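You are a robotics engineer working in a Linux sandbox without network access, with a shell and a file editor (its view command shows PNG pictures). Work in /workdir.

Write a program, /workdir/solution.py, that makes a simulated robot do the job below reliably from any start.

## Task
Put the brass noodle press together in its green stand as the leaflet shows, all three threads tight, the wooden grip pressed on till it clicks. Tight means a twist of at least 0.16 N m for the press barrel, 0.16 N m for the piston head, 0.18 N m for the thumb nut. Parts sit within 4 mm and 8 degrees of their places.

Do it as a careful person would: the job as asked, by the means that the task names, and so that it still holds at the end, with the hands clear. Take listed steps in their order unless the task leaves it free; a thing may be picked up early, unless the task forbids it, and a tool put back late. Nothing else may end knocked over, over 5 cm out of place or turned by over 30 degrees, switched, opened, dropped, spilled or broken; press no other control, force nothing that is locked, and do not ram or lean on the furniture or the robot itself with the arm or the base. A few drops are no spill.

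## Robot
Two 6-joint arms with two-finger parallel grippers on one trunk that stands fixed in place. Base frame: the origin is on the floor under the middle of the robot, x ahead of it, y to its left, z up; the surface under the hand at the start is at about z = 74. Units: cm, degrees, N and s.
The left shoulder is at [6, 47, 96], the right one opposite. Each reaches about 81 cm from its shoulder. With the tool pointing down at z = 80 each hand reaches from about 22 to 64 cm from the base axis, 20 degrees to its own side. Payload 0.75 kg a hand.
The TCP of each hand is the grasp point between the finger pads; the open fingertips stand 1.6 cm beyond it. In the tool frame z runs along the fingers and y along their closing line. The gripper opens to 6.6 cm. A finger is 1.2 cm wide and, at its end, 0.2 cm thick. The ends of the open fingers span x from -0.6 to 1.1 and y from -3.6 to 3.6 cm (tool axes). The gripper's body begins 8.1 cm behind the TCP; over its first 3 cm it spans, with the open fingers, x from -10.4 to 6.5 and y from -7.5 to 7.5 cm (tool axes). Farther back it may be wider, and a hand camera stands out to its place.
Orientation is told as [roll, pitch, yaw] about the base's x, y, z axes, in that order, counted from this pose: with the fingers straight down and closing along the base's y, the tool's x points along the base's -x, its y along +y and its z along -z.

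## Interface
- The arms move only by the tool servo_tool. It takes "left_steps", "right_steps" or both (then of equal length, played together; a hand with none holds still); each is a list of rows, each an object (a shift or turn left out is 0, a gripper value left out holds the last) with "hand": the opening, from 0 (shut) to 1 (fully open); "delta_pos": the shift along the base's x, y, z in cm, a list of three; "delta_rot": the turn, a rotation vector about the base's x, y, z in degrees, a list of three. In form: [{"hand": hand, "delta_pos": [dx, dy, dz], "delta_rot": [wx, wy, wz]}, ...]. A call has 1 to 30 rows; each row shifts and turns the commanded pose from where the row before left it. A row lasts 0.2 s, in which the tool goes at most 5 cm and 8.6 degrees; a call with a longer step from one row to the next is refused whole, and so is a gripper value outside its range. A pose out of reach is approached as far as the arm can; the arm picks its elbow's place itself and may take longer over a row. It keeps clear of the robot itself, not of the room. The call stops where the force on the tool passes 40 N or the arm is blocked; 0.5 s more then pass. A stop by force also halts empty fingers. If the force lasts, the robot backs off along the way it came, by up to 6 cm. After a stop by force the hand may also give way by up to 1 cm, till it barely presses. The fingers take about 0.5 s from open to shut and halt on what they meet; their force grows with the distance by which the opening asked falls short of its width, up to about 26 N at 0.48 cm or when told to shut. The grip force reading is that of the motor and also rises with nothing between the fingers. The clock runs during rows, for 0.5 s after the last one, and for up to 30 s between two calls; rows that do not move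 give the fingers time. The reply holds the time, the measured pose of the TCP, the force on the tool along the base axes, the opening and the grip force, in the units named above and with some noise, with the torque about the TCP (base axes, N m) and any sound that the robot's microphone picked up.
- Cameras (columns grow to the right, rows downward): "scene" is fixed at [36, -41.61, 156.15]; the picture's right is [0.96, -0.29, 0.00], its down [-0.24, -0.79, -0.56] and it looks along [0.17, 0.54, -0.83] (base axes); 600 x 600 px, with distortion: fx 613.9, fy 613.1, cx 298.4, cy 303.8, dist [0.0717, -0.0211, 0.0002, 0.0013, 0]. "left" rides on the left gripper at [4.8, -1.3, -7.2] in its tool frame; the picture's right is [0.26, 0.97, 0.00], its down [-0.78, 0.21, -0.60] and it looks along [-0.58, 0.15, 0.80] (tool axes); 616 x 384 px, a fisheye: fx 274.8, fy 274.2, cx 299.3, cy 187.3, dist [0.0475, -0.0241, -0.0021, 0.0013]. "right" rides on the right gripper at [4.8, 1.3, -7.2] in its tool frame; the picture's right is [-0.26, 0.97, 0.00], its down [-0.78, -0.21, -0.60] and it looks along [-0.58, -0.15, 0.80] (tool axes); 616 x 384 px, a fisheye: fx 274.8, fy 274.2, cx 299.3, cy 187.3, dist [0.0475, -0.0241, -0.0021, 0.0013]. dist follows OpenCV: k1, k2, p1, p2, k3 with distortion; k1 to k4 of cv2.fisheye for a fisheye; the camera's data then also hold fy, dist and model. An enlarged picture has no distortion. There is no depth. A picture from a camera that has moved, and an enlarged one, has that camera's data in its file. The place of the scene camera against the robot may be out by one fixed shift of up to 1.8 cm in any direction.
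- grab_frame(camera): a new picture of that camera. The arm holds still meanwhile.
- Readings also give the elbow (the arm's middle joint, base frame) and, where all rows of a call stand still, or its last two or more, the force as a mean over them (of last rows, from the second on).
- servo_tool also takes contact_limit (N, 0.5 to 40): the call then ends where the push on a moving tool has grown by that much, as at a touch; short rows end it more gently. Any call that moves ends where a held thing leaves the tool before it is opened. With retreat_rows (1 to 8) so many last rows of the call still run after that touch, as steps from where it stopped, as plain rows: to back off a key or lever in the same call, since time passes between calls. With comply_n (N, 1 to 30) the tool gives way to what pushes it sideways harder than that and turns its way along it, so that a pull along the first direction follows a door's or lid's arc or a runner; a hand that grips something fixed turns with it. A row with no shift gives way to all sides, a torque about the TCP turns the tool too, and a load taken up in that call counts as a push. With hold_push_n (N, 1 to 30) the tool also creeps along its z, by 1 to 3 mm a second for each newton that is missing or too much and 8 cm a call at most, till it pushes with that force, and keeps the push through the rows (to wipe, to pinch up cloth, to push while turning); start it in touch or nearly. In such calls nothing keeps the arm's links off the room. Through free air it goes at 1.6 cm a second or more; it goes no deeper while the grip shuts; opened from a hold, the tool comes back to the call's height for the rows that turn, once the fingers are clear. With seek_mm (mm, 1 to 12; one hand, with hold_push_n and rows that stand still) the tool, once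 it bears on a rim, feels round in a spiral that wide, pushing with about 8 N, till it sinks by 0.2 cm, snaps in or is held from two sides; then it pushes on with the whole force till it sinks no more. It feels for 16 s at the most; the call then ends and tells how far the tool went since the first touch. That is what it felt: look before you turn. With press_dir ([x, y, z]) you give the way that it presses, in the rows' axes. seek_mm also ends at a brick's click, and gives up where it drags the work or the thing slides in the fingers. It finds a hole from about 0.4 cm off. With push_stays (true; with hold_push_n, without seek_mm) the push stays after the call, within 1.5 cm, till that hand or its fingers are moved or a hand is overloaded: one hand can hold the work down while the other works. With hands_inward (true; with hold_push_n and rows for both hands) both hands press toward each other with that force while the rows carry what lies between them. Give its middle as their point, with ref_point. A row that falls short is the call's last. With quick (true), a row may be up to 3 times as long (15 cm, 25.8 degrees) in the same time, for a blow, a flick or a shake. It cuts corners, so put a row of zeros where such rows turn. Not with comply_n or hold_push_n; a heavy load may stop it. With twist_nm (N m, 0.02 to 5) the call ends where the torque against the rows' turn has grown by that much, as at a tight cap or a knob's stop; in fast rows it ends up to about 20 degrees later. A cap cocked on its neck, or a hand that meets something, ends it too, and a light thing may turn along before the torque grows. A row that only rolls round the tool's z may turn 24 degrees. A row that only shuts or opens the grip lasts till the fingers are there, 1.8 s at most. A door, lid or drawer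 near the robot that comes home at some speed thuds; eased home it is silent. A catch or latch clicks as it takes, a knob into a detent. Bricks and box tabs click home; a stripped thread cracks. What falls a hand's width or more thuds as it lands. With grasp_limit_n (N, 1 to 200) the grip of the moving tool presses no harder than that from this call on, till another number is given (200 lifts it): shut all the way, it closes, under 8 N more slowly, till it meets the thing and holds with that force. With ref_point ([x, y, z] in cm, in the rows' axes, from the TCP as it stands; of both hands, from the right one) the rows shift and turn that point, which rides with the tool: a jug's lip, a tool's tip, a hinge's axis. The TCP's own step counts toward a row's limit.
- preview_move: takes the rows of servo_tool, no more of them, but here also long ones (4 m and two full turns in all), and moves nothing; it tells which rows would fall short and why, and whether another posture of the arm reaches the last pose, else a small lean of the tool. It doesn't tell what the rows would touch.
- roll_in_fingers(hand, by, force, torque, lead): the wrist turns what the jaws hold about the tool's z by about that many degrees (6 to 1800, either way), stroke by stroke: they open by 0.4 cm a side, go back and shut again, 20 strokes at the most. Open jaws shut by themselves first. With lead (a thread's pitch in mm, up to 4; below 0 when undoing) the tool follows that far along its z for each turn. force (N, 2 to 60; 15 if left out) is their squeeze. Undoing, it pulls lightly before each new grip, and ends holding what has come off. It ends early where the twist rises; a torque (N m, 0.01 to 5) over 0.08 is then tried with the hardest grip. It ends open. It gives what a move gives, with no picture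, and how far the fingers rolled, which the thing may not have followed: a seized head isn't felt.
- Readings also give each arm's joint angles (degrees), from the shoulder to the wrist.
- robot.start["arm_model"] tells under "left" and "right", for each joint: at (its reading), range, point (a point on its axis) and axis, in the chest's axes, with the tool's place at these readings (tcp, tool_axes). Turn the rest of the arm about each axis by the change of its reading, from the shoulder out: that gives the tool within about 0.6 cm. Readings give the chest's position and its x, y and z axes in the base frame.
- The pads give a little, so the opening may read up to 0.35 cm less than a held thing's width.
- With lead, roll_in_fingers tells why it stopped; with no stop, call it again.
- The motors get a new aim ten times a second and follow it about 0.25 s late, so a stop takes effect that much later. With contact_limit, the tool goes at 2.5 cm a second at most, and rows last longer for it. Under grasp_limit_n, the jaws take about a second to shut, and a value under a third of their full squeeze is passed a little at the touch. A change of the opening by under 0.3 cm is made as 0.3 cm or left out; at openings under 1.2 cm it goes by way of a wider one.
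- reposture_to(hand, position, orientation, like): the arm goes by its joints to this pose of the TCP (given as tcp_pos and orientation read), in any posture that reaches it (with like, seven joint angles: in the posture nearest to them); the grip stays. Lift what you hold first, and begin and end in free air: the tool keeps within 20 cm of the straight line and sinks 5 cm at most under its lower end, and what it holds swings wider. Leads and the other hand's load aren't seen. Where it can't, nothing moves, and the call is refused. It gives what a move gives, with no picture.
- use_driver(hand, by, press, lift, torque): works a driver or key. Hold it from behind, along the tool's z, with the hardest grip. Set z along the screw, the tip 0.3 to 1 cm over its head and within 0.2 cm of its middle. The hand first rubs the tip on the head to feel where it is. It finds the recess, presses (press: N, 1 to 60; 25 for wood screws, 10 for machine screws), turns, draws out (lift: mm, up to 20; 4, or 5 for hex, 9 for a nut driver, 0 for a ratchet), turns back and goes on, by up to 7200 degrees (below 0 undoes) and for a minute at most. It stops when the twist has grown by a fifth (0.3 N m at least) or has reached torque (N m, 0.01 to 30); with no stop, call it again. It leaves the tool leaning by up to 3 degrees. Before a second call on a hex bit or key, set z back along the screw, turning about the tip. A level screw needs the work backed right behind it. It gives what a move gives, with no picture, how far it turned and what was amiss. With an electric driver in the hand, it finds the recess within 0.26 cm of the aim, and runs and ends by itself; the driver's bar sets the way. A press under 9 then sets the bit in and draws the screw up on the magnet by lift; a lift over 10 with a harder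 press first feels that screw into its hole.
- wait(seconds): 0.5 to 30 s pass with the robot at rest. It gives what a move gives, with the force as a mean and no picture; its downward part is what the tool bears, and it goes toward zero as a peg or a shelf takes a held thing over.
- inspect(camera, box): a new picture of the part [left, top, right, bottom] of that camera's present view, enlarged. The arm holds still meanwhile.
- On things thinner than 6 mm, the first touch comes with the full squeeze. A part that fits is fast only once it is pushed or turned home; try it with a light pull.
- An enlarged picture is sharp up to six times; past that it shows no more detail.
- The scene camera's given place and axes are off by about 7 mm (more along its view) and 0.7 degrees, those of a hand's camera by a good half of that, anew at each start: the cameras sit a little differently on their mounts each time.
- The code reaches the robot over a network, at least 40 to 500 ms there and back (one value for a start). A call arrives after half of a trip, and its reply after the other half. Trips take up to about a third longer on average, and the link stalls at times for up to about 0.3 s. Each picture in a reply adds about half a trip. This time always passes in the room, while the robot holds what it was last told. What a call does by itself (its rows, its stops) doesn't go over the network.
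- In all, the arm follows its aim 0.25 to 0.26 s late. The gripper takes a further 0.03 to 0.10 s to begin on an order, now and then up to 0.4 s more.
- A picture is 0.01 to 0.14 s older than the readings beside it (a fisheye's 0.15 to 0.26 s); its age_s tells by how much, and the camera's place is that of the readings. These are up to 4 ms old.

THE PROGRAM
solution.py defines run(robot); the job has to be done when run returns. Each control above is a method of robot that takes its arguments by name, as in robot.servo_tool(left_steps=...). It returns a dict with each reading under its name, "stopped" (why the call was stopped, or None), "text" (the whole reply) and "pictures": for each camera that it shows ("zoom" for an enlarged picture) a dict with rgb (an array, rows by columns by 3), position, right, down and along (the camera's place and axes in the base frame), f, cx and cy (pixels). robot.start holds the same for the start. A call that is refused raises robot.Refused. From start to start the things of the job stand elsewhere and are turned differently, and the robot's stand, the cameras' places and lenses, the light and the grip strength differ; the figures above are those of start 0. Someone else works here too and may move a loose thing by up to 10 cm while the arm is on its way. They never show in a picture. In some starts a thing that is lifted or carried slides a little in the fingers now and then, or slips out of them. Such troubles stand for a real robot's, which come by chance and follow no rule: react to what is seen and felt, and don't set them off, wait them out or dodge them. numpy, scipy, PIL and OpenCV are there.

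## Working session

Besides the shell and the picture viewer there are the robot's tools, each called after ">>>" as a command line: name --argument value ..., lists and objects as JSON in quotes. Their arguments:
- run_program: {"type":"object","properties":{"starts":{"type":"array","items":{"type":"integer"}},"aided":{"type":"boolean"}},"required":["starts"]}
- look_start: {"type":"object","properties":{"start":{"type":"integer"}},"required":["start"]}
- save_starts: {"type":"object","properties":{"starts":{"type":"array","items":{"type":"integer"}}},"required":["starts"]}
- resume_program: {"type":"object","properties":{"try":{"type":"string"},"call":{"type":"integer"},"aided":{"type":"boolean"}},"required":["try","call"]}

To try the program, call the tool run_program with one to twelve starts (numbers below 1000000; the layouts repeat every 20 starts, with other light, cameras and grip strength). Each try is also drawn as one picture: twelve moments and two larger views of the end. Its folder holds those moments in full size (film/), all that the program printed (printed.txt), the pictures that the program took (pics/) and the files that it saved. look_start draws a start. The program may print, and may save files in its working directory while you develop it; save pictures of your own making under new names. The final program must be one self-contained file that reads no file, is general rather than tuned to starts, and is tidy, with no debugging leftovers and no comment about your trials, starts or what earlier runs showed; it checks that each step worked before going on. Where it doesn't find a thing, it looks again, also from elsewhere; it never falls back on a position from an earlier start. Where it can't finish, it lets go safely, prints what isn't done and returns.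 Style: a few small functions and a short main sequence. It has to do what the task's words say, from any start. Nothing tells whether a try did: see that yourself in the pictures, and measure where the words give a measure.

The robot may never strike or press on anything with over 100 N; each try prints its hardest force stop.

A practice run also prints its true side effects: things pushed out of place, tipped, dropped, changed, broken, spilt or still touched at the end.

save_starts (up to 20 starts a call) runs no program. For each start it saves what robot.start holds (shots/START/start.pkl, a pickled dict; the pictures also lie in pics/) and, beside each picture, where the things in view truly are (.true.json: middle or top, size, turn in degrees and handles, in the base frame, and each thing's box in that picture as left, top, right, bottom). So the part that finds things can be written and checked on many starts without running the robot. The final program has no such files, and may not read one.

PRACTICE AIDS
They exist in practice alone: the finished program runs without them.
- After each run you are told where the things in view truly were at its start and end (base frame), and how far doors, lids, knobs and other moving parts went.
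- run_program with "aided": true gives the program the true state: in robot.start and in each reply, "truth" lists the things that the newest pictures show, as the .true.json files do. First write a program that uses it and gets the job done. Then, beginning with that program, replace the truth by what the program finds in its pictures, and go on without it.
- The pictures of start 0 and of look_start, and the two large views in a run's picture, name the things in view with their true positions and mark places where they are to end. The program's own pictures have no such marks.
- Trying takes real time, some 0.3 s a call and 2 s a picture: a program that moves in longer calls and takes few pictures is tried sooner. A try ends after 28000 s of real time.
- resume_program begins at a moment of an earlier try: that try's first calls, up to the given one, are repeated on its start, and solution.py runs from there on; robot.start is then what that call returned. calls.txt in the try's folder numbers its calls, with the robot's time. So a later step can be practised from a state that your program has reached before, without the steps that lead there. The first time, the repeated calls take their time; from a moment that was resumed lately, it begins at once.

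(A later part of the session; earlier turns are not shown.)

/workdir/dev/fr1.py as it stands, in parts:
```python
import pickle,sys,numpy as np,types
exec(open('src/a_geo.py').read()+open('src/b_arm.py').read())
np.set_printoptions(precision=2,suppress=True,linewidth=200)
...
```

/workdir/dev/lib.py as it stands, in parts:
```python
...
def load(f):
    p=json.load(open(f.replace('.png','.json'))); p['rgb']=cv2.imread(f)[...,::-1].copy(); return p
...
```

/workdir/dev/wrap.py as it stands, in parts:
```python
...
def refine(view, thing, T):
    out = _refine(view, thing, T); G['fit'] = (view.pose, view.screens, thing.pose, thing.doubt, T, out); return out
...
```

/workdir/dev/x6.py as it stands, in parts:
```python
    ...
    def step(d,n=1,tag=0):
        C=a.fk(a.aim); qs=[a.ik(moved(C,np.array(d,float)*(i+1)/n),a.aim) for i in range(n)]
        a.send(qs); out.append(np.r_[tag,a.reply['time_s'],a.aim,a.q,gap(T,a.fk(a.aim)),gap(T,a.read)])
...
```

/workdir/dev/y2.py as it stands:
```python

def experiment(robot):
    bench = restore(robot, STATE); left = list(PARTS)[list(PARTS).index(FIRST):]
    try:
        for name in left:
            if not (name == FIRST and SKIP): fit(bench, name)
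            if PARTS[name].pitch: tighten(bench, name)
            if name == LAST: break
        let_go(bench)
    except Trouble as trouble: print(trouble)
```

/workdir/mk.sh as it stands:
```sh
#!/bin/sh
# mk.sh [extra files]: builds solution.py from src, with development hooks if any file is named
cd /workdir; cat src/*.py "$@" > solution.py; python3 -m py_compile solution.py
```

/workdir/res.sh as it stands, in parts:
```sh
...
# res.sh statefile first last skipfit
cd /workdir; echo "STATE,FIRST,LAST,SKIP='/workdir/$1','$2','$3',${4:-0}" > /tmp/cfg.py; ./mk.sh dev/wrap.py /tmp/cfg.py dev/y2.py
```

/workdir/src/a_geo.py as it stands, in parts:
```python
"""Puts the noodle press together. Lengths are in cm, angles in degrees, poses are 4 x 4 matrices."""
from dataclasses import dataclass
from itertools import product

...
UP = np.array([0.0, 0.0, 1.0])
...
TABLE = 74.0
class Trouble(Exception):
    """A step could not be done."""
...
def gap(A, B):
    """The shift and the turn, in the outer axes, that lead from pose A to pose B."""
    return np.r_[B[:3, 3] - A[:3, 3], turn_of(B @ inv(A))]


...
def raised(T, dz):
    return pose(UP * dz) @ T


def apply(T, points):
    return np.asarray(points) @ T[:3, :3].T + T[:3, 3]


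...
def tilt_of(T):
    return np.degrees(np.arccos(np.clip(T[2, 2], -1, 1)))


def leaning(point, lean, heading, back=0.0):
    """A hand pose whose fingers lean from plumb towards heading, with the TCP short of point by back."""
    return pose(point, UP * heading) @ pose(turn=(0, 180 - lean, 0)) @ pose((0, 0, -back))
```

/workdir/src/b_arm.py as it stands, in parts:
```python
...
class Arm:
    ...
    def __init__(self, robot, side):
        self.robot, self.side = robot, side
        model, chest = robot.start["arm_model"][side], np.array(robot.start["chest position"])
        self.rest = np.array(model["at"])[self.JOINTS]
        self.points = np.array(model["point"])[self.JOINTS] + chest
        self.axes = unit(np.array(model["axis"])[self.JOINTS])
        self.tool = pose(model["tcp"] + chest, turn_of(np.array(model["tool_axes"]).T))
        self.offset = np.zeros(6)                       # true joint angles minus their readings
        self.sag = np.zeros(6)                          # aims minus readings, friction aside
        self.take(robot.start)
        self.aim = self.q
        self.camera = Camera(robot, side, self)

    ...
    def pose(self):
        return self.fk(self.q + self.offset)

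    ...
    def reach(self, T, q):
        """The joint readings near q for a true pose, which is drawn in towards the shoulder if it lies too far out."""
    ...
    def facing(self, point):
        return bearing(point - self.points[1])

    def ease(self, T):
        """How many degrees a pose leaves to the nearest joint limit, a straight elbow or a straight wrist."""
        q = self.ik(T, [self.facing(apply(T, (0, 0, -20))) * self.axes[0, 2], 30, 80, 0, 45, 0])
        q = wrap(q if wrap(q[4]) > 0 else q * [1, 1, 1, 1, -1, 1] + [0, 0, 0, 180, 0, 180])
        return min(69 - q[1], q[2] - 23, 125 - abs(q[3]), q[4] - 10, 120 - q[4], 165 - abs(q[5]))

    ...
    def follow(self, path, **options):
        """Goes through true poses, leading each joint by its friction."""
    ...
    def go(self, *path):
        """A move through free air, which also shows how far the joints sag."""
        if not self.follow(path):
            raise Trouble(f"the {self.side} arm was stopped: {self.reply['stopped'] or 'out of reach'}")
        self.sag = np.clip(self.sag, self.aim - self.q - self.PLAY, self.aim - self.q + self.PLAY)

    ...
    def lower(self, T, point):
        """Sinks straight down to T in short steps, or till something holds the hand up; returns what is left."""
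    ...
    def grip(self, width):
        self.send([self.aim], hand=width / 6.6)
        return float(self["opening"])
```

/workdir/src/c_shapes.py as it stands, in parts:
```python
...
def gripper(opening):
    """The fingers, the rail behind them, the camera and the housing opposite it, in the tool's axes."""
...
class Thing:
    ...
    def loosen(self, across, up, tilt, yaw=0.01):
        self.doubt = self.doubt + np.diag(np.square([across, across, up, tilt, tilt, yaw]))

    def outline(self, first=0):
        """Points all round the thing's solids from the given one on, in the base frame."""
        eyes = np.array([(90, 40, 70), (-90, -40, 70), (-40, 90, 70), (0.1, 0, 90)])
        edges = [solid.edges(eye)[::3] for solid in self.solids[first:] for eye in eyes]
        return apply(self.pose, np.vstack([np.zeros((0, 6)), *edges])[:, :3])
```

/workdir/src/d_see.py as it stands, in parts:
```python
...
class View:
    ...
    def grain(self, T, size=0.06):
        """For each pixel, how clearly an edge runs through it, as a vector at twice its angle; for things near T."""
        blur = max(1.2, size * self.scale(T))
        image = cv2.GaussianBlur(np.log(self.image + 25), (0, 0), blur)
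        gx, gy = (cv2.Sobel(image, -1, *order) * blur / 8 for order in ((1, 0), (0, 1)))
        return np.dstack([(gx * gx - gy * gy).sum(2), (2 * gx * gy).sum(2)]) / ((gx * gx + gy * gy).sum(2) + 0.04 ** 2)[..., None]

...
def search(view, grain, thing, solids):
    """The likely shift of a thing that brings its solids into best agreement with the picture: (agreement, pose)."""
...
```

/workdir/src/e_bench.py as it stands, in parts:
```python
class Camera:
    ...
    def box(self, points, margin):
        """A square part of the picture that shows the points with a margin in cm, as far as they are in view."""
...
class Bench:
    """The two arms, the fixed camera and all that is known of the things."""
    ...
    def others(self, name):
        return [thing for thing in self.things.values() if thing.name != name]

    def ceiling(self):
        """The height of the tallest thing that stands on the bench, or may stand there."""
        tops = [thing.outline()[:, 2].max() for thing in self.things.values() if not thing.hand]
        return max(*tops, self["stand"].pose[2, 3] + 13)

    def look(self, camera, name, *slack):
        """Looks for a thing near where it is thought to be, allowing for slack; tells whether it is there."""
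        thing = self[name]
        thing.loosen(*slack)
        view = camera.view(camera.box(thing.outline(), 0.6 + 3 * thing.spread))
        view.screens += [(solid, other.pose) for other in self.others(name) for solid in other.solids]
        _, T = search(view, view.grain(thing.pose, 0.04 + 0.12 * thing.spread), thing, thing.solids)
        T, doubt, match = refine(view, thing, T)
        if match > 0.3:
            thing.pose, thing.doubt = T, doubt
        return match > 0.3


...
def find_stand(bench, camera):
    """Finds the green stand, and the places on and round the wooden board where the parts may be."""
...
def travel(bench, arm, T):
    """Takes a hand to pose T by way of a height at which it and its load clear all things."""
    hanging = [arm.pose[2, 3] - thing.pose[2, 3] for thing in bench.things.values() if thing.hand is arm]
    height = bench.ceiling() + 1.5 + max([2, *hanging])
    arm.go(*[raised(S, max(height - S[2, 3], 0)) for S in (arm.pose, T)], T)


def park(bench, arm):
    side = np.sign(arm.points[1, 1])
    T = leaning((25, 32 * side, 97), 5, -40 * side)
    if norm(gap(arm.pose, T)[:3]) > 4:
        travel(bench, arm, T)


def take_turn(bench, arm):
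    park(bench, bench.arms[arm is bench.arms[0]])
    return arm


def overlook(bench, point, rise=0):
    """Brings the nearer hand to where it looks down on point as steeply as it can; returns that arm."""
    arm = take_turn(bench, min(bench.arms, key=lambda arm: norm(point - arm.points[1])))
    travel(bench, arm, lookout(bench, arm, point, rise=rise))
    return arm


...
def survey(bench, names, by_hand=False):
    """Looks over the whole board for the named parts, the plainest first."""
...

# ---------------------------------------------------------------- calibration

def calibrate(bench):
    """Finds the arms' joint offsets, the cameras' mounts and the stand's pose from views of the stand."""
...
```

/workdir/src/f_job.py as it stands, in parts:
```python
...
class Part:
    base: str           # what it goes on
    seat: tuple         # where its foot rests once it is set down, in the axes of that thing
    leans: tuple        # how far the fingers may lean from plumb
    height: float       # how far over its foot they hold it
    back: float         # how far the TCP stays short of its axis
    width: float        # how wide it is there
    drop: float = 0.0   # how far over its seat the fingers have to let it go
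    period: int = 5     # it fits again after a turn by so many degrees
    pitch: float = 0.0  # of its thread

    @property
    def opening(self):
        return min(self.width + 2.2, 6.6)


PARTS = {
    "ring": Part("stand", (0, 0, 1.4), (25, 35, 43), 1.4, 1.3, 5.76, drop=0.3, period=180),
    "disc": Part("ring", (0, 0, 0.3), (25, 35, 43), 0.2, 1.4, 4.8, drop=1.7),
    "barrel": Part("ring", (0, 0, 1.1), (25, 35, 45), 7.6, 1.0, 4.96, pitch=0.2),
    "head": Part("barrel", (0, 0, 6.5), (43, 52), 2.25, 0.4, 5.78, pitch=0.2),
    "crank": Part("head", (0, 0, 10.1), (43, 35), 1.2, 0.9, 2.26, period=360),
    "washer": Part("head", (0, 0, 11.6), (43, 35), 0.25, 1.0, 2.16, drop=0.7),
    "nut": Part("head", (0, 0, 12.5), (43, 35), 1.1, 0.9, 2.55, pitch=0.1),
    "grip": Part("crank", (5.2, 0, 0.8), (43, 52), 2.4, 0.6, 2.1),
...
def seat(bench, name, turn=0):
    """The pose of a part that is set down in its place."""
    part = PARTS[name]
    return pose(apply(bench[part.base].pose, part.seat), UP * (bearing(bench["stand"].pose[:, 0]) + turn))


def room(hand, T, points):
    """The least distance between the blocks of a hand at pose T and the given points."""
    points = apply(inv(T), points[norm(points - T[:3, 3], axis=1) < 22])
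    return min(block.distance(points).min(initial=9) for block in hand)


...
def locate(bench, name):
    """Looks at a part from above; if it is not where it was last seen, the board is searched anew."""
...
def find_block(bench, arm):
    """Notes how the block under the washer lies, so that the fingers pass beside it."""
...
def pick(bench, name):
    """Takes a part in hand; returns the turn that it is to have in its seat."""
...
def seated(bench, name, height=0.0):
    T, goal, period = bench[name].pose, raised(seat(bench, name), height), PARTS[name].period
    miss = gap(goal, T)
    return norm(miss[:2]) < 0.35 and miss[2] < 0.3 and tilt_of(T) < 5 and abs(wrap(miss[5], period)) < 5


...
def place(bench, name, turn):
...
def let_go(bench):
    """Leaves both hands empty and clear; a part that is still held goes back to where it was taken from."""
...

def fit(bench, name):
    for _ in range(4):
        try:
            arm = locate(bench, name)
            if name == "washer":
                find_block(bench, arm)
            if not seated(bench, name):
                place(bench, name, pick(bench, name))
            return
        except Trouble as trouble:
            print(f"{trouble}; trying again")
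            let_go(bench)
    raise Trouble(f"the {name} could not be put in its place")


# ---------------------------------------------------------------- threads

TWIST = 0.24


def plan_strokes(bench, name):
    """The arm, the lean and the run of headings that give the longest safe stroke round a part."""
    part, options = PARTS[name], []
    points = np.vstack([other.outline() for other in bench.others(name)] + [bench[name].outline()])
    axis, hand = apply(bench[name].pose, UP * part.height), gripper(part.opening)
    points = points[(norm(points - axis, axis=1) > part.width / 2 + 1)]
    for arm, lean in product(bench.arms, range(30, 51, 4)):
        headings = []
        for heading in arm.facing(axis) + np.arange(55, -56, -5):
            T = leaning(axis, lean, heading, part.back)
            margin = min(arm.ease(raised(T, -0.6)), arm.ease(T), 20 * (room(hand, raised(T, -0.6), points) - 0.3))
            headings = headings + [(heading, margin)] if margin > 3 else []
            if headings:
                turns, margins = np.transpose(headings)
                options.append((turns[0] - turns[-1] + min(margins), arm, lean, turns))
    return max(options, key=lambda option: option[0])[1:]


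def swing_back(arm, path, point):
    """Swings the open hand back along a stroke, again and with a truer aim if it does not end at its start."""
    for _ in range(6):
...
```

```bash
cd /workdir && cp -r src /tmp/src_035 && python3 - <<'E'
import re
def sub(path, old, new):
    s = open(path).read(); assert s.count(old) == 1, (path, old, s.count(old)); open(path, 'w').write(s.replace(old, new))

sub('src/a_geo.py', 'from dataclasses import dataclass\n', 'from dataclasses import dataclass\n')

# ---- looking twice
sub('src/e_bench.py', '''        thing = self[name]
        thing.loosen(*slack)
        view = camera.view(camera.box(thing.outline(), 0.6 + 3 * thing.spread))
        view.screens += [(solid, other.pose) for other in self.others(name) for solid in other.solids]
        _, T = search(view, view.grain(thing.pose, 0.04 + 0.12 * thing.spread), thing, thing.solids)
        T, doubt, match = refine(view, thing, T)
        if match > 0.3:
            thing.pose, thing.doubt = T, doubt
        return match > 0.3
''', '''        thing, fits = self[name], []
        for share in (1, 2.5):
            thing.loosen(*np.multiply(slack, share))
            view = camera.view(camera.box(thing.outline(), 0.6 + 3 * thing.spread))
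            view.screens += [(solid, other.pose) for other in self.others(name) for solid in other.solids]
            _, T = search(view, view.grain(thing.pose, 0.04 + 0.12 * thing.spread), thing, thing.solids)
            T, doubt, match = refine(view, thing, T)
            fits.append((match / share ** 0.1, T, doubt))
            if match > 0.36:
                break
        match, T, doubt = max(fits, key=lambda fit: fit[0])
        if match > 0.25:
            thing.pose, thing.doubt = T, doubt
        return match > 0.25
''')
sub('src/e_bench.py', '''        """Looks for a thing near where it is thought to be, allowing for slack; tells whether it is there."""''',
 '''        """Looks for a thing where it is thought to be, with some slack, then with more; tells whether it is there."""''')
sub('src/e_bench.py', '''        return max(*tops, self["stand"].pose[2, 3] + 13)''', '''        return max([*tops, TABLE + 14])''')
sub('src/e_bench.py', '''def park(bench, arm):
    side = np.sign(arm.points[1, 1])
    T = leaning((25, 32 * side, 97), 5, -40 * side)
    if norm(gap(arm.pose, T)[:3]) > 4:
        travel(bench, arm, T)
''', '''def park(bench, arm):
    T = leaning((25, 32 * arm.sign, 97), 5, -40 * arm.sign)
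    if norm(gap(arm.pose, T)[:3]) > 4:
        travel(bench, arm, T)
''')
sub('src/b_arm.py', '''        self.robot, self.side = robot, side
''', '''        self.robot, self.side, self.sign = robot, side, 1 if side == "left" else -1
''')
sub('src/e_bench.py', '''# ---------------------------------------------------------------- calibration
''', '''def seek_stand(bench):
    """Looks for the stand with the fixed camera, then from above with each hand."""
    for arm in bench.arms:
        park(bench, arm)
    if find_stand(bench, bench.scene):
        return
    for arm in bench.arms:
        if find_stand(bench, overlook(bench, np.array([50, 8 * arm.sign, TABLE]), 20).camera):
            return
    raise Trouble("the stand is not to be seen")


# ---------------------------------------------------------------- calibration
''')

s = open('src/f_job.py').read()
s = s.replace('''    pitch: float = 0.0  # of its thread
''', '''    pitch: float = 0.0  # of its thread
    twist: float = 0.0  # N m to which it is screwed down
''')
s = s.replace('7.6, 1.0, 4.96, pitch=0.2)', '7.6, 1.0, 4.96, pitch=0.2, twist=0.24)').replace('2.25, 0.4, 5.78, pitch=0.2)', '2.25, 0.4, 5.78, pitch=0.2, twist=0.23)')
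s = s.replace('(43, 35), 1.2, 0.9, 2.26', '(43, 35), 1.4, 0.9, 2.26').replace('(43, 35), 0.25, 1.0, 2.16, drop=0.7', '(43, 35), 0.5, 1.0, 2.16, drop=0.5').replace('(43, 35), 1.1, 0.9, 2.55, pitch=0.1', '(43, 35), 1.3, 0.9, 2.55, pitch=0.1, twist=0.215')
a = s.index('def fit(bench, name):')
s = s[:a] + '''def fit(bench, name):
    """Brings a part to its seat, unless it is there already."""
    arm = locate(bench, name)
    if name == "washer":
        find_block(bench, arm)
    if not seated(bench, name):
        place(bench, name, pick(bench, name))


# ---------------------------------------------------------------- threads

THREAD = 0.62  # how far a threaded part sinks from its seat till it is tight


def plan_strokes(bench, name):
    """The arm, the lean and the run of headings that give the longest safe stroke round a part."""
    part, options = PARTS[name], []
    points = np.vstack([thing.outline() for thing in bench.things.values()])
    axis, hand = apply(bench[name].pose, UP * part.height), gripper(part.opening)
    points = points[norm(points - axis, axis=1) > part.width / 2 + 1]
    for arm, lean in product(bench.arms, range(30, 51, 4)):
        headings = []
        for heading in arm.facing(axis) + np.arange(55, -56, -5):
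            T = leaning(axis, lean, heading, part.back)
            margin = min(arm.ease(T), arm.ease(raised(T, -THREAD)), 20 * room(hand, raised(T, -THREAD), points) - 6)
            headings = headings + [(heading, margin)] if margin > 3 else []
            if len(headings) > 4:
                turns, margins = np.transpose(headings)
                options.append((turns[0] - turns[-1] + min(margins), arm, lean, turns))
    if not options:
        raise Trouble(f"no hand can turn the {name}")
    return max(options, key=lambda option: option[0])[1:]


def arc(part, point, lean, headings, sink=0.0):
    """Hand poses round the upright axis through point. They sink a little, which keeps the work down in its stand."""
    depths = sink * np.minimum((headings[0] - headings) / 20, 1)
    return [leaning(point - UP * depth, lean, heading, part.back) for heading, depth in zip(headings, depths)]


def swing_back(arm, path, point):
    """Swings the open hand back along a stroke, again and with a truer aim if it does not end at its start."""
    for _ in range(6):
        if not arm.follow(path[::-1]):
            break
        miss = arm.miss(path[0], point)
        arm.sag = arm.sag + 0.6 * (arm.reach(path[0], arm.q) - arm.q)
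        if norm(miss[:2]) < 0.25 and abs(miss[2]) < 0.25:
            return
        path = path[:5]
        arm.follow(path[1:])
    raise Trouble("the hand does not come back to the start of its stroke")


def stroke(arm, name, path):
    """Grips a part, turns it along a path and lets go: (degrees turned, whether it met the twist)."""
    part = PARTS[name]
    if abs(arm.grip(0) + 0.1 - part.width) > 0.4:
        raise Trouble(f"the fingers missed the {name}")
    before = arm.pose
    arm.follow(path[1:], twist_nm=part.twist)
    turned, firm = -gap(before, arm.pose)[5], "torque" in str(arm.reply["stopped"])
    arm.grip(part.opening)
    return turned, firm


def sunk(bench, arm, name):
    """Looks how far a part has gone down its thread."""
    if not (bench.look(arm.camera, name, 0.15, 0.2, 0.3) and tilt_of(bench[name].pose) < 4):
        raise Trouble(f"the {name} is not seen upright in its place")
    return seat(bench, name)[2, 3] - bench[name].pose[2, 3]


def tighten(bench, name):
    """Screws a part down, stroke by stroke, till a second, slow stroke meets the twist as well."""
    part, thing, (arm, lean, headings) = PARTS[name], bench[name], plan_strokes(bench, name)
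    take_turn(bench, arm).grip(part.opening)
    travel(bench, arm, arc(part, apply(thing.pose, UP * (part.height + 3)), lean, headings)[0])
    rest = max(THREAD - sunk(bench, arm, name), 0)
    top = apply(thing.pose, UP * part.height)
    rehearsal = arc(part, top + 3 * UP, lean, headings)
    arm.go(*rehearsal)
    swing_back(arm, rehearsal, top + 3 * UP)
    arm.lower(arc(part, top, lean, headings)[0], top)
    point, total, stops = top, 0, 0
    while True:
        way = np.arange(headings[0], headings[-1] - 0.1, -2.5 if stops else -5)
        turned, firm = stroke(arm, name, arc(part, point, lean, way, 0.3))
        total, stops = total + turned, stops + 1 if firm else 0
        if stops == 2 or total > 1.8 * 360 * THREAD / part.pitch:
            break
        point = top - UP * min(total / 360 * part.pitch, rest)
        swing_back(arm, arc(part, point, lean, headings[:int(max(turned, 15) / 5) + 2]), point)
    arm.go(raised(arm.pose, 3))
    thing.pose = raised(thing.pose, -rest)
    if sunk(bench, arm, name) < THREAD / 2 or not stops:
        raise Trouble(f"the {name} is not tight")


# ---------------------------------------------------------------- the job

def attempt(step, bench, name):
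    """Does a step, and after a mishap clears the hands and begins it anew."""
    for _ in range(4):
        try:
            return step(bench, name)
        except Trouble as trouble:
            print(f"{trouble}; trying again")
            let_go(bench)
    step(bench, name)


def run(robot):
    bench, to_do = Bench(robot), list(PARTS)
    try:
        seek_stand(bench)
        calibrate(bench)
        survey(bench, PARTS)
        for name, part in PARTS.items():
            attempt(fit, bench, name)
            if part.pitch:
                attempt(tighten, bench, name)
            to_do.remove(name)
    except (Trouble, robot.Refused) as trouble:
        print(f"{trouble}. Not done: {', '.join(to_do)}")
    try:
        let_go(bench)
    except (Trouble, robot.Refused) as trouble:
        print(f"The hands are not clear: {trouble}")
'''
open('src/f_job.py', 'w').write(s)
E
grep -n "def let_go" -A18 src/f_job.py; python3 - <<'E'
import pickle
L=pickle.load(open('/workdir/runs/035_start13/log.pkl','rb'))
print({str(o.get('stopped')) for n,k,o in L})
L=pickle.load(open('/workdir/runs/033_start12/log.pkl','rb'))
print({str(o.get('stopped')) for n,k,o in L})
E
```

```text
181:def let_go(bench):
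182-    """Leaves both hands empty and clear; a part that is still held goes back to where it was taken from."""
183-    for thing in bench.things.values():
184-        if arm := thing.hand:
185-            if arm.grip(0) > 1:
186-                T = thing.origin @ inv(thing.local)
187-                travel(bench, arm, raised(T, 2))
188-                arm.settle(raised(T, 1), thing.origin[:3, 3] + UP, 0.15)
189-                arm.lower(T, thing.origin[:3, 3])
190-            thing.hand, thing.pose = None, thing.origin
191-    for arm in bench.arms:
192-        if arm["opening"] < 6.4:
193-            arm.grip(min(arm["opening"] + 1.5, 6.6))
194-        park(bench, arm)
195-        arm.grip(6.6)
196-
197-
198-def fit(bench, name):
199-    """Brings a part to its seat, unless it is there already."""
{'stopped in row 4 (right hand): the torque grew by the amount asked; the commanded pose is now the measured one', 'None', 'stopped in row 10 (left hand): the torque grew by the amount asked; the commanded pose is now the measured one', 'stopped in row 22 (left hand): the torque grew by the amount asked; the commanded pose is now the measured one'}
{'stopped in row 5 (left hand): the held thing left the tool; the commanded pose is now the measured one', 'stopped in row 6 (left hand): the held thing left the tool; the commanded pose is now the measured one', 'None', 'stopped in row 4 (left hand): the torque grew by the amount asked; the commanded pose is now the measured one'}
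```

```bash
cd /workdir && python3 - <<'E'
def sub(path, old, new):
    s = open(path).read(); assert s.count(old) == 1, (path, old, s.count(old)); open(path, 'w').write(s.replace(old, new))
sub('src/f_job.py','total > 1.8 * 360 * THREAD / part.pitch','total > 360 * (2 * rest / part.pitch + 1)')
sub('src/f_job.py','tilt_of(bench[name].pose) < 4)','tilt_of(bench[name].pose) < 5)')
sub('dev/y2.py','fit(bench, name)','attempt(fit, bench, name)')
sub('dev/y2.py','tighten(bench, name)','attempt(tighten, bench, name)')
E
./mk.sh dev/wrap.py && python3 -m pyflakes solution.py 2>/dev/null | head; cat dev/t8.py | head -30; (nohup sh -c 'for i in $(seq 400); do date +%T; uptime; free -m | sed -n 2p; ps aux --sort=-%cpu | head -4 | cut -c1-150; sleep 60; done' > /tmp/load.txt 2>&1 &)
```

```text
exec(open('/workdir/dev/lib.py').read())
b=restore(sorted(glob.glob('runs/033_start11/state_13*survey*'))[-1])
for n in list(PARTS)[2:]:
    t=time.time()
    if n=='washer': b.things['block']=Thing('block',raised(pose(b[n].pose[:3,3]),-0.8),1,1,1)
    for arm in b.arms:
        for lean in PARTS[n].leans: print('   ',arm.side,lean,round(min(o[0] for o in grasps(b,n,arm,lean)),2))
    t=time.time(); arm,T,turn=plan(b,n); print(n,arm.side,round(180-tilt_of(T)),round(bearing(T[:,2])),turn,round(time.time()-t,1))
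    b[n].pose=raised(seat(b,n,turn),-0.6*bool(PARTS[n].pitch))
```

>>> run_program --starts '[0,2,4,7,14,15,16,17]' --aided true

```text
start 0: the program ran to its end; ended at 1012 s after 370 calls; force stops 0; side effects: none; picture: runs/036_start0/film.png
truly, at the start (base frame, cm): lugged ring middle [48.1, 20.0, 75.6], turned -80.0 degrees; noodle disc middle [48.1, 31.0, 76.0], turned -90.0 degrees; press crank middle [47.1, -13.2, 76.7], turned -78.0 degrees; steel washer middle [47.1, -24.0, 75.8], turned -90.0 degrees; press barrel middle [61.1, 24.0, 79.1], turned -105.0 degrees; piston head middle [62.1, -13.0, 81.3], turned -90.0 degrees; thumb nut middle [55.1, -24.0, 75.8], turned -90.0 degrees; crank grip middle [63.1, -24.0, 77.1], turned -90.0 degrees; press stand middle [51.1, 4.0, 75.9], turned -90.0 degrees; press board middle [57.1, 4.0, 74.9], turned -90.0 degrees
truly, at the end (base frame, cm): lugged ring middle [51.1, 3.9, 77.0], turned -92.0 degrees; noodle disc middle [51.0, 4.1, 76.7], turned 173.0 degrees; press crank middle [47.3, -13.2, 76.7], turned -80.0 degrees; steel washer middle [47.1, -24.0, 75.8], turned -90.0 degrees; press barrel middle [51.1, 3.9, 81.0], turned 170.0 degrees; piston head middle [51.1, 3.9, 89.2], turned -74.0 degrees; thumb nut middle [55.1, -24.0, 75.8], turned -90.0 degrees; crank grip middle [63.1, -24.0, 77.1], turned -90.0 degrees; yellow napkin middle [52.6, 56.5, 75.6], its own corners [[56.7, 60.0, 74.1], [61.0, 49.7, 75.0], [53.3, 43.6, 74.1], [39.4, 67.2, 74.1]], 34% lying open; press stand middle [51.1, 4.0, 75.9], turned -90.0 degrees
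the right arm was stopped: out of reach; trying again
the right arm cannot reach [ 50.   4. 112.]. Not done: crank, washer, nut, grip
calls 371 real 1572

start 2: the program ran to its end; ended at 1710 s after 673 calls; force stops 1, the hardest at 40 N; side effects: none; picture: runs/036_start2/film.png
truly, at the start (base frame, cm): lugged ring middle [48.1, 20.0, 75.6], turned -80.0 degrees; noodle disc middle [48.1, 31.0, 76.0], turned -90.0 degrees; press crank middle [47.1, -13.2, 76.7], turned -78.0 degrees; steel washer middle [47.1, -24.0, 75.8], turned -90.0 degrees; press barrel middle [61.1, 24.0, 79.1], turned -105.0 degrees; piston head middle [62.1, -13.0, 81.3], turned -90.0 degrees; thumb nut middle [55.1, -24.0, 75.8], turned -90.0 degrees; crank grip middle [63.1, -24.0, 77.1], turned -90.0 degrees; press stand middle [51.1, 4.0, 75.9], turned -90.0 degrees; press board middle [57.1, 4.0, 74.9], turned -90.0 degrees
truly, at the end (base frame, cm): lugged ring middle [51.2, 3.8, 77.0], turned -92.0 degrees; noodle disc middle [51.1, 3.9, 76.7], turned -47.0 degrees; press crank middle [51.2, 3.8, 94.7], turned -90.0 degrees; steel washer middle [51.2, 3.8, 94.5], turned -53.0 degrees; press barrel middle [51.2, 3.8, 81.0], turned -177.0 degrees; piston head middle [51.2, 3.8, 89.2], turned -65.0 degrees; thumb nut middle [51.2, 3.8, 95.5], turned -131.0 degrees; crank grip middle [51.2, -1.4, 95.9], turned -5.0 degrees; yellow napkin middle [52.6, 56.5, 75.6], its own corners [[56.6, 60.0, 74.1], [61.0, 49.7, 75.0], [53.2, 43.6, 74.1], [39.3, 67.3, 74.1]], 34% lying open; press stand middle [51.2, 3.9, 75.9], turned -90.0 degrees
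the ring is no longer under the hand; trying again
the hand does not come back to the start of its stroke; trying again
calls 674 real 2782

start 4: the program ran to its end; ended at 866 s after 356 calls; force stops 1, the hardest at 40 N; side effects: none; picture: runs/036_start4/film.png
truly, at the start (base frame, cm): lugged ring middle [48.1, 20.0, 75.6], turned -80.0 degrees; noodle disc middle [48.1, 31.0, 76.0], turned -90.0 degrees; press crank middle [47.1, -13.2, 76.7], turned -78.0 degrees; steel washer middle [47.1, -24.0, 75.8], turned -90.0 degrees; press barrel middle [61.1, 24.0, 79.1], turned -105.0 degrees; piston head middle [62.1, -13.0, 81.3], turned -90.0 degrees; thumb nut middle [55.1, -24.0, 75.8], turned -90.0 degrees; crank grip middle [63.1, -24.0, 77.1], turned -90.0 degrees; press stand middle [51.1, 4.0, 75.9], turned -90.0 degrees; press board middle [57.1, 4.0, 74.9], turned -90.0 degrees
truly, at the end (base frame, cm): lugged ring middle [52.3, 4.8, 77.7], turned -61.0 degrees; press crank middle [47.1, -13.2, 76.7], turned -78.0 degrees; steel washer middle [47.1, -24.0, 75.8], turned -90.0 degrees; press barrel middle [51.4, 4.5, 81.6], turned -146.0 degrees; piston head middle [49.5, 3.8, 89.4], turned -39.0 degrees; thumb nut middle [55.1, -24.0, 75.8], turned -90.0 degrees; crank grip middle [63.1, -24.0, 77.1], turned -90.0 degrees; yellow napkin middle [52.6, 56.5, 75.6], its own corners [[56.7, 60.0, 74.1], [61.0, 49.7, 75.0], [53.3, 43.6, 74.1], [39.4, 67.2, 74.1]], 34% lying open; press stand middle [51.1, 4.0, 75.9], turned -90.0 degrees
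the hand does not come back to the start of its stroke; trying again
the right arm was stopped: stopped in row 27 (right hand): the force on the tool passed its limit at 40 N (the readings are from after the stop); the commanded pose is now the measured one; trying again
the head is not seen upright in its place; trying again
the head is not seen upright in its place; trying again
the head is not seen upright in its place. Not done: head, crank, washer, nut, grip
calls 357 real 1358

start 7: the program ran to its end; ended at 1063 s after 380 calls; force stops 2, the hardest at 40 N; side effects: none; picture: runs/036_start7/film.png
truly, at the start (base frame, cm): lugged ring middle [48.1, 20.0, 75.6], turned -80.0 degrees; noodle disc middle [48.1, 31.0, 76.0], turned -90.0 degrees; press crank middle [47.1, -13.2, 76.7], turned -78.0 degrees; steel washer middle [47.1, -24.0, 75.8], turned -90.0 degrees; press barrel middle [61.1, 24.0, 79.1], turned -105.0 degrees; piston head middle [62.1, -13.0, 81.3], turned -90.0 degrees; thumb nut middle [55.1, -24.0, 75.8], turned -90.0 degrees; crank grip middle [63.1, -24.0, 77.1], turned -90.0 degrees; press stand middle [51.1, 4.0, 75.9], turned -90.0 degrees; press board middle [57.1, 4.0, 74.9], turned -90.0 degrees
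truly, at the end (base frame, cm): lugged ring middle [53.1, 2.2, 79.8], turned -130.0 degrees; noodle disc middle [52.9, 2.5, 80.0], turned -98.0 degrees; press crank middle [47.1, -13.2, 76.7], turned -78.0 degrees; steel washer middle [47.1, -24.0, 75.8], turned -90.0 degrees; press barrel middle [56.5, 0.4, 78.9], turned -106.0 degrees; piston head middle [63.6, -3.3, 76.9], turned -107.0 degrees; thumb nut middle [55.1, -24.0, 75.8], turned -90.0 degrees; crank grip middle [63.1, -24.0, 77.1], turned -90.0 degrees; press stand middle [51.1, 4.0, 75.9], turned -90.0 degrees; press board middle [57.1, 4.0, 74.9], turned -90.0 degrees; noodle press leaflet middle [84.6, 5.4, 87.3], turned -90.0 degrees; yellow napkin middle [52.6, 56.5, 75.6], its own corners [[56.7, 60.0, 74.1], [61.0, 49.7, 75.0], [53.3, 43.6, 74.1], [39.4, 67.2, 74.1]], 34% lying open
the head is not tight; trying again
the right arm was stopped: out of reach; trying again
the right arm was stopped: stopped in row 27 (right hand): the force on the tool passed its limit at 40 N (the readings are from after the stop); the commanded pose is now the measured one; trying again
the right arm was stopped: stopped in row 26 (right hand): the force on the tool passed its limit at 40 N (the readings are from after the stop); the commanded pose is now the measured one; trying again
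the right arm was stopped: out of reach. Not done: head, crank, washer, nut, grip
The hands are not clear: the right arm was stopped: out of reach
calls 381 real 1670

start 14: the program ran to its end; ended at 1776 s after 724 calls; force stops 0; side effects: none; picture: runs/036_start14/film.png
truly, at the start (base frame, cm): lugged ring middle [48.1, 20.0, 75.6], turned -80.0 degrees; noodle disc middle [48.1, 31.0, 76.0], turned -90.0 degrees; press crank middle [47.1, -13.2, 76.7], turned -78.0 degrees; steel washer middle [47.1, -24.0, 75.8], turned -90.0 degrees; press barrel middle [61.1, 24.0, 79.1], turned -105.0 degrees; piston head middle [62.1, -13.0, 81.3], turned -90.0 degrees; thumb nut middle [55.1, -24.0, 75.8], turned -90.0 degrees; crank grip middle [63.1, -24.0, 77.1], turned -90.0 degrees; press stand middle [51.1, 4.0, 75.9], turned -90.0 degrees; press board middle [57.1, 4.0, 74.9], turned -90.0 degrees
truly, at the end (base frame, cm): lugged ring middle [51.2, 4.0, 77.0], turned -91.0 degrees; noodle disc middle [51.1, 3.9, 76.7], turned 179.0 degrees; press crank middle [51.2, 4.1, 94.7], turned -90.0 degrees; steel washer middle [51.2, 4.1, 94.5], turned -45.0 degrees; press barrel middle [51.2, 4.0, 81.0], turned 161.0 degrees; piston head middle [51.2, 4.0, 89.2], turned -69.0 degrees; thumb nut middle [51.2, 4.0, 95.5], turned -131.0 degrees; crank grip middle [51.2, -1.1, 95.9], turned -79.0 degrees; yellow napkin middle [52.6, 56.5, 75.6], its own corners [[56.7, 60.0, 74.1], [61.0, 49.7, 75.0], [53.3, 43.6, 74.1], [39.4, 67.2, 74.1]], 34% lying open; press stand middle [51.2, 4.0, 75.9], turned -90.0 degrees
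the fingers missed the barrel; trying again
calls 725 real 3031

start 15: the program ran to its end; ended at 1903 s after 674 calls; force stops 0; side effects: none; picture: runs/036_start15/film.png
truly, at the start (base frame, cm): lugged ring middle [48.1, 20.0, 75.6], turned -80.0 degrees; noodle disc middle [48.1, 31.0, 76.0], turned -90.0 degrees; press crank middle [47.1, -13.2, 76.7], turned -78.0 degrees; steel washer middle [47.1, -24.0, 75.8], turned -90.0 degrees; press barrel middle [61.1, 24.0, 79.1], turned -105.0 degrees; piston head middle [62.1, -13.0, 81.3], turned -90.0 degrees; thumb nut middle [55.1, -24.0, 75.8], turned -90.0 degrees; crank grip middle [63.1, -24.0, 77.1], turned -90.0 degrees; press stand middle [51.1, 4.0, 75.9], turned -90.0 degrees; press board middle [57.1, 4.0, 74.9], turned -90.0 degrees
truly, at the end (base frame, cm): lugged ring middle [51.2, 4.0, 77.0], turned -90.0 degrees; noodle disc middle [51.2, 4.1, 76.7], turned 175.0 degrees; press crank middle [51.2, 4.0, 94.7], turned -89.0 degrees; steel washer middle [51.2, 4.0, 94.5], turned -28.0 degrees; press barrel middle [51.2, 4.0, 81.0], turned -159.0 degrees; piston head middle [51.2, 4.0, 89.2], turned -37.0 degrees; thumb nut middle [51.2, 4.0, 95.5], turned -132.0 degrees; crank grip middle [51.4, -1.2, 95.9], turned -78.0 degrees; yellow napkin middle [52.6, 56.5, 75.6], its own corners [[56.6, 60.0, 74.1], [61.0, 49.7, 75.0], [53.2, 43.6, 74.1], [39.3, 67.3, 74.1]], 34% lying open; press stand middle [51.2, 3.9, 75.9], turned -90.0 degrees
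the washer is not seen in the hand; trying again
calls 675 real 3094

start 16: the program ran to its end; ended at 1851 s after 730 calls; force stops 0; side effects: none; picture: runs/036_start16/film.png
truly, at the start (base frame, cm): lugged ring middle [48.1, 20.0, 75.6], turned -80.0 degrees; noodle disc middle [48.1, 31.0, 76.0], turned -90.0 degrees; press crank middle [47.1, -13.2, 76.7], turned -78.0 degrees; steel washer middle [47.1, -24.0, 75.8], turned -90.0 degrees; press barrel middle [61.1, 24.0, 79.1], turned -105.0 degrees; piston head middle [62.1, -13.0, 81.3], turned -90.0 degrees; thumb nut middle [55.1, -24.0, 75.8], turned -90.0 degrees; crank grip middle [63.1, -24.0, 77.1], turned -90.0 degrees; press stand middle [51.1, 4.0, 75.9], turned -90.0 degrees; press board middle [57.1, 4.0, 74.9], turned -90.0 degrees
truly, at the end (base frame, cm): lugged ring middle [51.2, 4.1, 77.0], turned -92.0 degrees; noodle disc middle [51.2, 4.3, 76.7], turned 172.0 degrees; press crank middle [51.2, 4.1, 94.7], turned -92.0 degrees; steel washer middle [51.2, 4.2, 94.5], turned -57.0 degrees; press barrel middle [51.2, 4.1, 81.0], turned 170.0 degrees; piston head middle [51.2, 4.1, 89.2], turned -70.0 degrees; thumb nut middle [51.2, 4.1, 95.5], turned -128.0 degrees; crank grip middle [51.0, -1.1, 95.9], turned -13.0 degrees; yellow napkin middle [52.6, 56.5, 75.6], its own corners [[56.7, 60.0, 74.1], [61.0, 49.7, 75.0], [53.3, 43.6, 74.1], [39.4, 67.2, 74.1]], 34% lying open; press stand middle [51.2, 4.1, 75.9], turned -90.0 degrees
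the washer does not go into its place; trying again
calls 731 real 2805

start 17: the program ran to its end; ended at 1245 s after 591 calls; force stops 1, the hardest at 40 N; side effects: none; picture: runs/036_start17/film.png
truly, at the start (base frame, cm): lugged ring middle [48.1, 20.0, 75.6], turned -80.0 degrees; noodle disc middle [48.1, 31.0, 76.0], turned -90.0 degrees; press crank middle [47.1, -13.2, 76.7], turned -78.0 degrees; steel washer middle [47.1, -24.0, 75.8], turned -90.0 degrees; press barrel middle [61.1, 24.0, 79.1], turned -105.0 degrees; piston head middle [62.1, -13.0, 81.3], turned -90.0 degrees; thumb nut middle [55.1, -24.0, 75.8], turned -90.0 degrees; crank grip middle [63.1, -24.0, 77.1], turned -90.0 degrees; press stand middle [51.1, 4.0, 75.9], turned -90.0 degrees; press board middle [57.1, 4.0, 74.9], turned -90.0 degrees
truly, at the end (base frame, cm): lugged ring middle [56.4, 18.3, 78.1], turned 60.0 degrees; noodle disc middle [56.1, 18.5, 78.2], turned 68.0 degrees; press crank middle [72.8, 10.0, 77.1], turned -115.0 degrees; steel washer middle [54.8, 37.6, 75.9], turned -69.0 degrees; press barrel middle [60.0, 16.5, 77.9], turned 65.0 degrees; piston head middle [67.3, 12.8, 77.6], turned 50.0 degrees; thumb nut middle [55.1, -24.0, 75.8], turned -90.0 degrees; crank grip middle [63.1, -24.0, 77.1], turned -90.0 degrees; yellow napkin middle [52.6, 56.5, 75.6], its own corners [[56.7, 60.0, 74.1], [61.0, 49.7, 75.0], [53.3, 43.6, 74.1], [39.4, 67.2, 74.1]], 34% lying open; press stand middle [51.2, 3.9, 75.9], turned -90.0 degrees
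the right arm was stopped: stopped in row 6 (right hand): the force on the tool passed its limit at 40 N (the readings are from after the stop); the commanded pose is now the measured one; trying again
the washer is not to be seen; trying again
the washer is not to be seen; trying again
the washer is not to be seen; trying again
the washer is not to be seen. Not done: washer, nut, grip
calls 592 real 2072
```

```bash
cd /workdir; head -24 /tmp/load.txt | tail -12; sed -n 200,214p /tmp/load.txt; echo; tail -32 runs/036_start0/notes.txt | cut -c1-260
```

```text
root         1  0.3  0.3  66232 13504 ?        S<Ll Dec26   0:55 /process_api --firecracker-init --addr 0.0.0.0:2024 --max-ws-buffer-size 32768 --bloc
root      3688  0.3  0.0      0     0 ?        I    Dec26   0:22 [kdamond.0]
00:02:40
 00:02:40 up  4:50,  0 users,  load average: 0.34, 0.11, 0.03
Mem:            3984         861        3021          13         323        3123
USER       PID %CPU %MEM    VSZ   RSS TTY      STAT START   TIME COMMAND
00:03:40
 00:03:40 up  4:51,  0 users,  load average: 0.57, 0.22, 0.07
Mem:            3984         893        2957          13         355        3091
USER       PID %CPU %MEM    VSZ   RSS TTY      STAT START   TIME COMMAND
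00:29:41
 00:29:41 up  5:17,  0 users,  load average: 0.41, 0.31, 0.45
Mem:            3984         861        3036          13         314        3123
USER       PID %CPU %MEM    VSZ   RSS TTY      STAT START   TIME COMMAND
00:30:41
 00:30:41 up  5:18,  0 users,  load average: 0.27, 0.28, 0.44
Mem:            3984         835        3052          13         324        3149
USER       PID %CPU %MEM    VSZ   RSS TTY      STAT START   TIME COMMAND

  look 334 right head  True m=0.52 moved [-0.06  0.03  0.05  0.09 -0.05 -0.  ] sd [0.01 0.02 0.01] ERR [-0.08  0.12  0.01  0.    0.35  0.  ]
fit ['', 'crank'] call 334 t=None
locate ['', 'crank'] call 334 t=None
  look 336 right crank  True m=0.61 moved [-0.08 -0.05  0.09  0.09 -0.04 -0.31] sd [0.01 0.02 0.04] ERR [-0.1  -0.06  0.14  0.05  0.31  0.  ]
pick ['', 'crank'] call 336 t=None
plan ['', 'crank'] call 336 t=None
   plan right heading 90 turn 0
    grip right calls 337-337 4.46 -> 4.51 TRUE [47.1, -13.2, 76.7] yaw -78.0 tilt 0
  look 339 right crank  True m=0.62 moved [ 0.05  0.    0.02 -0.24  0.01 -0.08] sd [0.02 0.01 0.01] ERR [-0.05 -0.05  0.16 -0.03  0.53  0.  ]
    settle right calls 340-342 miss [0.01 0.02 0.01] rot [ 0.67 -0.98  0.1 ]
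  look 343 right crank  True m=0.68 moved [ 0.02 -0.02 -0.03 -0.05  0.13 -0.03] sd [0.01 0.01 0.01] ERR [-0.03 -0.07  0.13 -0.06  0.55  0.  ]
    settle right calls 344-343 miss [ 0.05  0.01 -0.01] rot [ 0.65 -0.97  0.06]
    lower right calls 344-349 miss [-0.17  0.04  0.02] F [-6.1 -2.2  4.5]
    grip right calls 350-350 0 -> 2.22 TRUE [47.4, -13.2, 76.8] yaw -78.0 tilt 1
place ['', 'crank', 0] call 350 t=965.5
set_down ['', 'crank', 0] call 351 t=970.5
  look 352 right crank held True m=0.64 moved [ 0.2   0.03 -0.   -0.08  1.53  0.15] sd [0.01 0.01 0.01] ERR [-0.08  0.27  0.03  0.16  2.67  3.  ]
  look 353 right head  True m=0.58 moved [-0.02  0.01  0.01 -0.12  0.05  0.  ] sd [0.04 0.05 0.04] ERR [-0.09  0.14  0.02  0.    0.39  0.  ]
   >> 355 servo_tool right hand out of reach, approached as far as the arm can: row 2 (row 2: the arm is stretched; short by 1.1 cm and 0.0 degrees)
set_down TROUBLE the right arm was stopped: out of reach call 355
place TROUBLE the right arm was stopped: out of reach call 355
fit TROUBLE the right arm was stopped: out of reach call 355
let_go [''] call 355 t=974.9
    grip right calls 356-356 0 -> 2.22 TRUE [50.6, 4.2, 104.3] yaw -89.0 tilt 1
let_go TROUBLE the right arm cannot reach [ 50.   4. 112.] call 356
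let_go [''] call 356 t=976.4
    grip right calls 357-357 0 -> 2.22 TRUE [50.6, 4.2, 104.2] yaw -89.0 tilt 1
    settle right calls 359-361 miss [0.01 0.04 0.03] rot [ 0.18  1.07 -0.31]
    lower right calls 362-366 miss [-0.23 -0.03 -0.04] F [-7.2 -3.4  6. ]
    grip left calls 367-367 6.6 -> 6.59 TRUE [47.3, -13.3, 76.8] yaw -80.0 tilt 2
    grip right calls 368-368 3.72 -> 3.74 TRUE [47.3, -13.2, 76.7] yaw -80.0 tilt 0
    grip right calls 370-370 6.6 -> 6.59 TRUE [47.3, -13.2, 76.7] yaw -80.0 tilt 0
```

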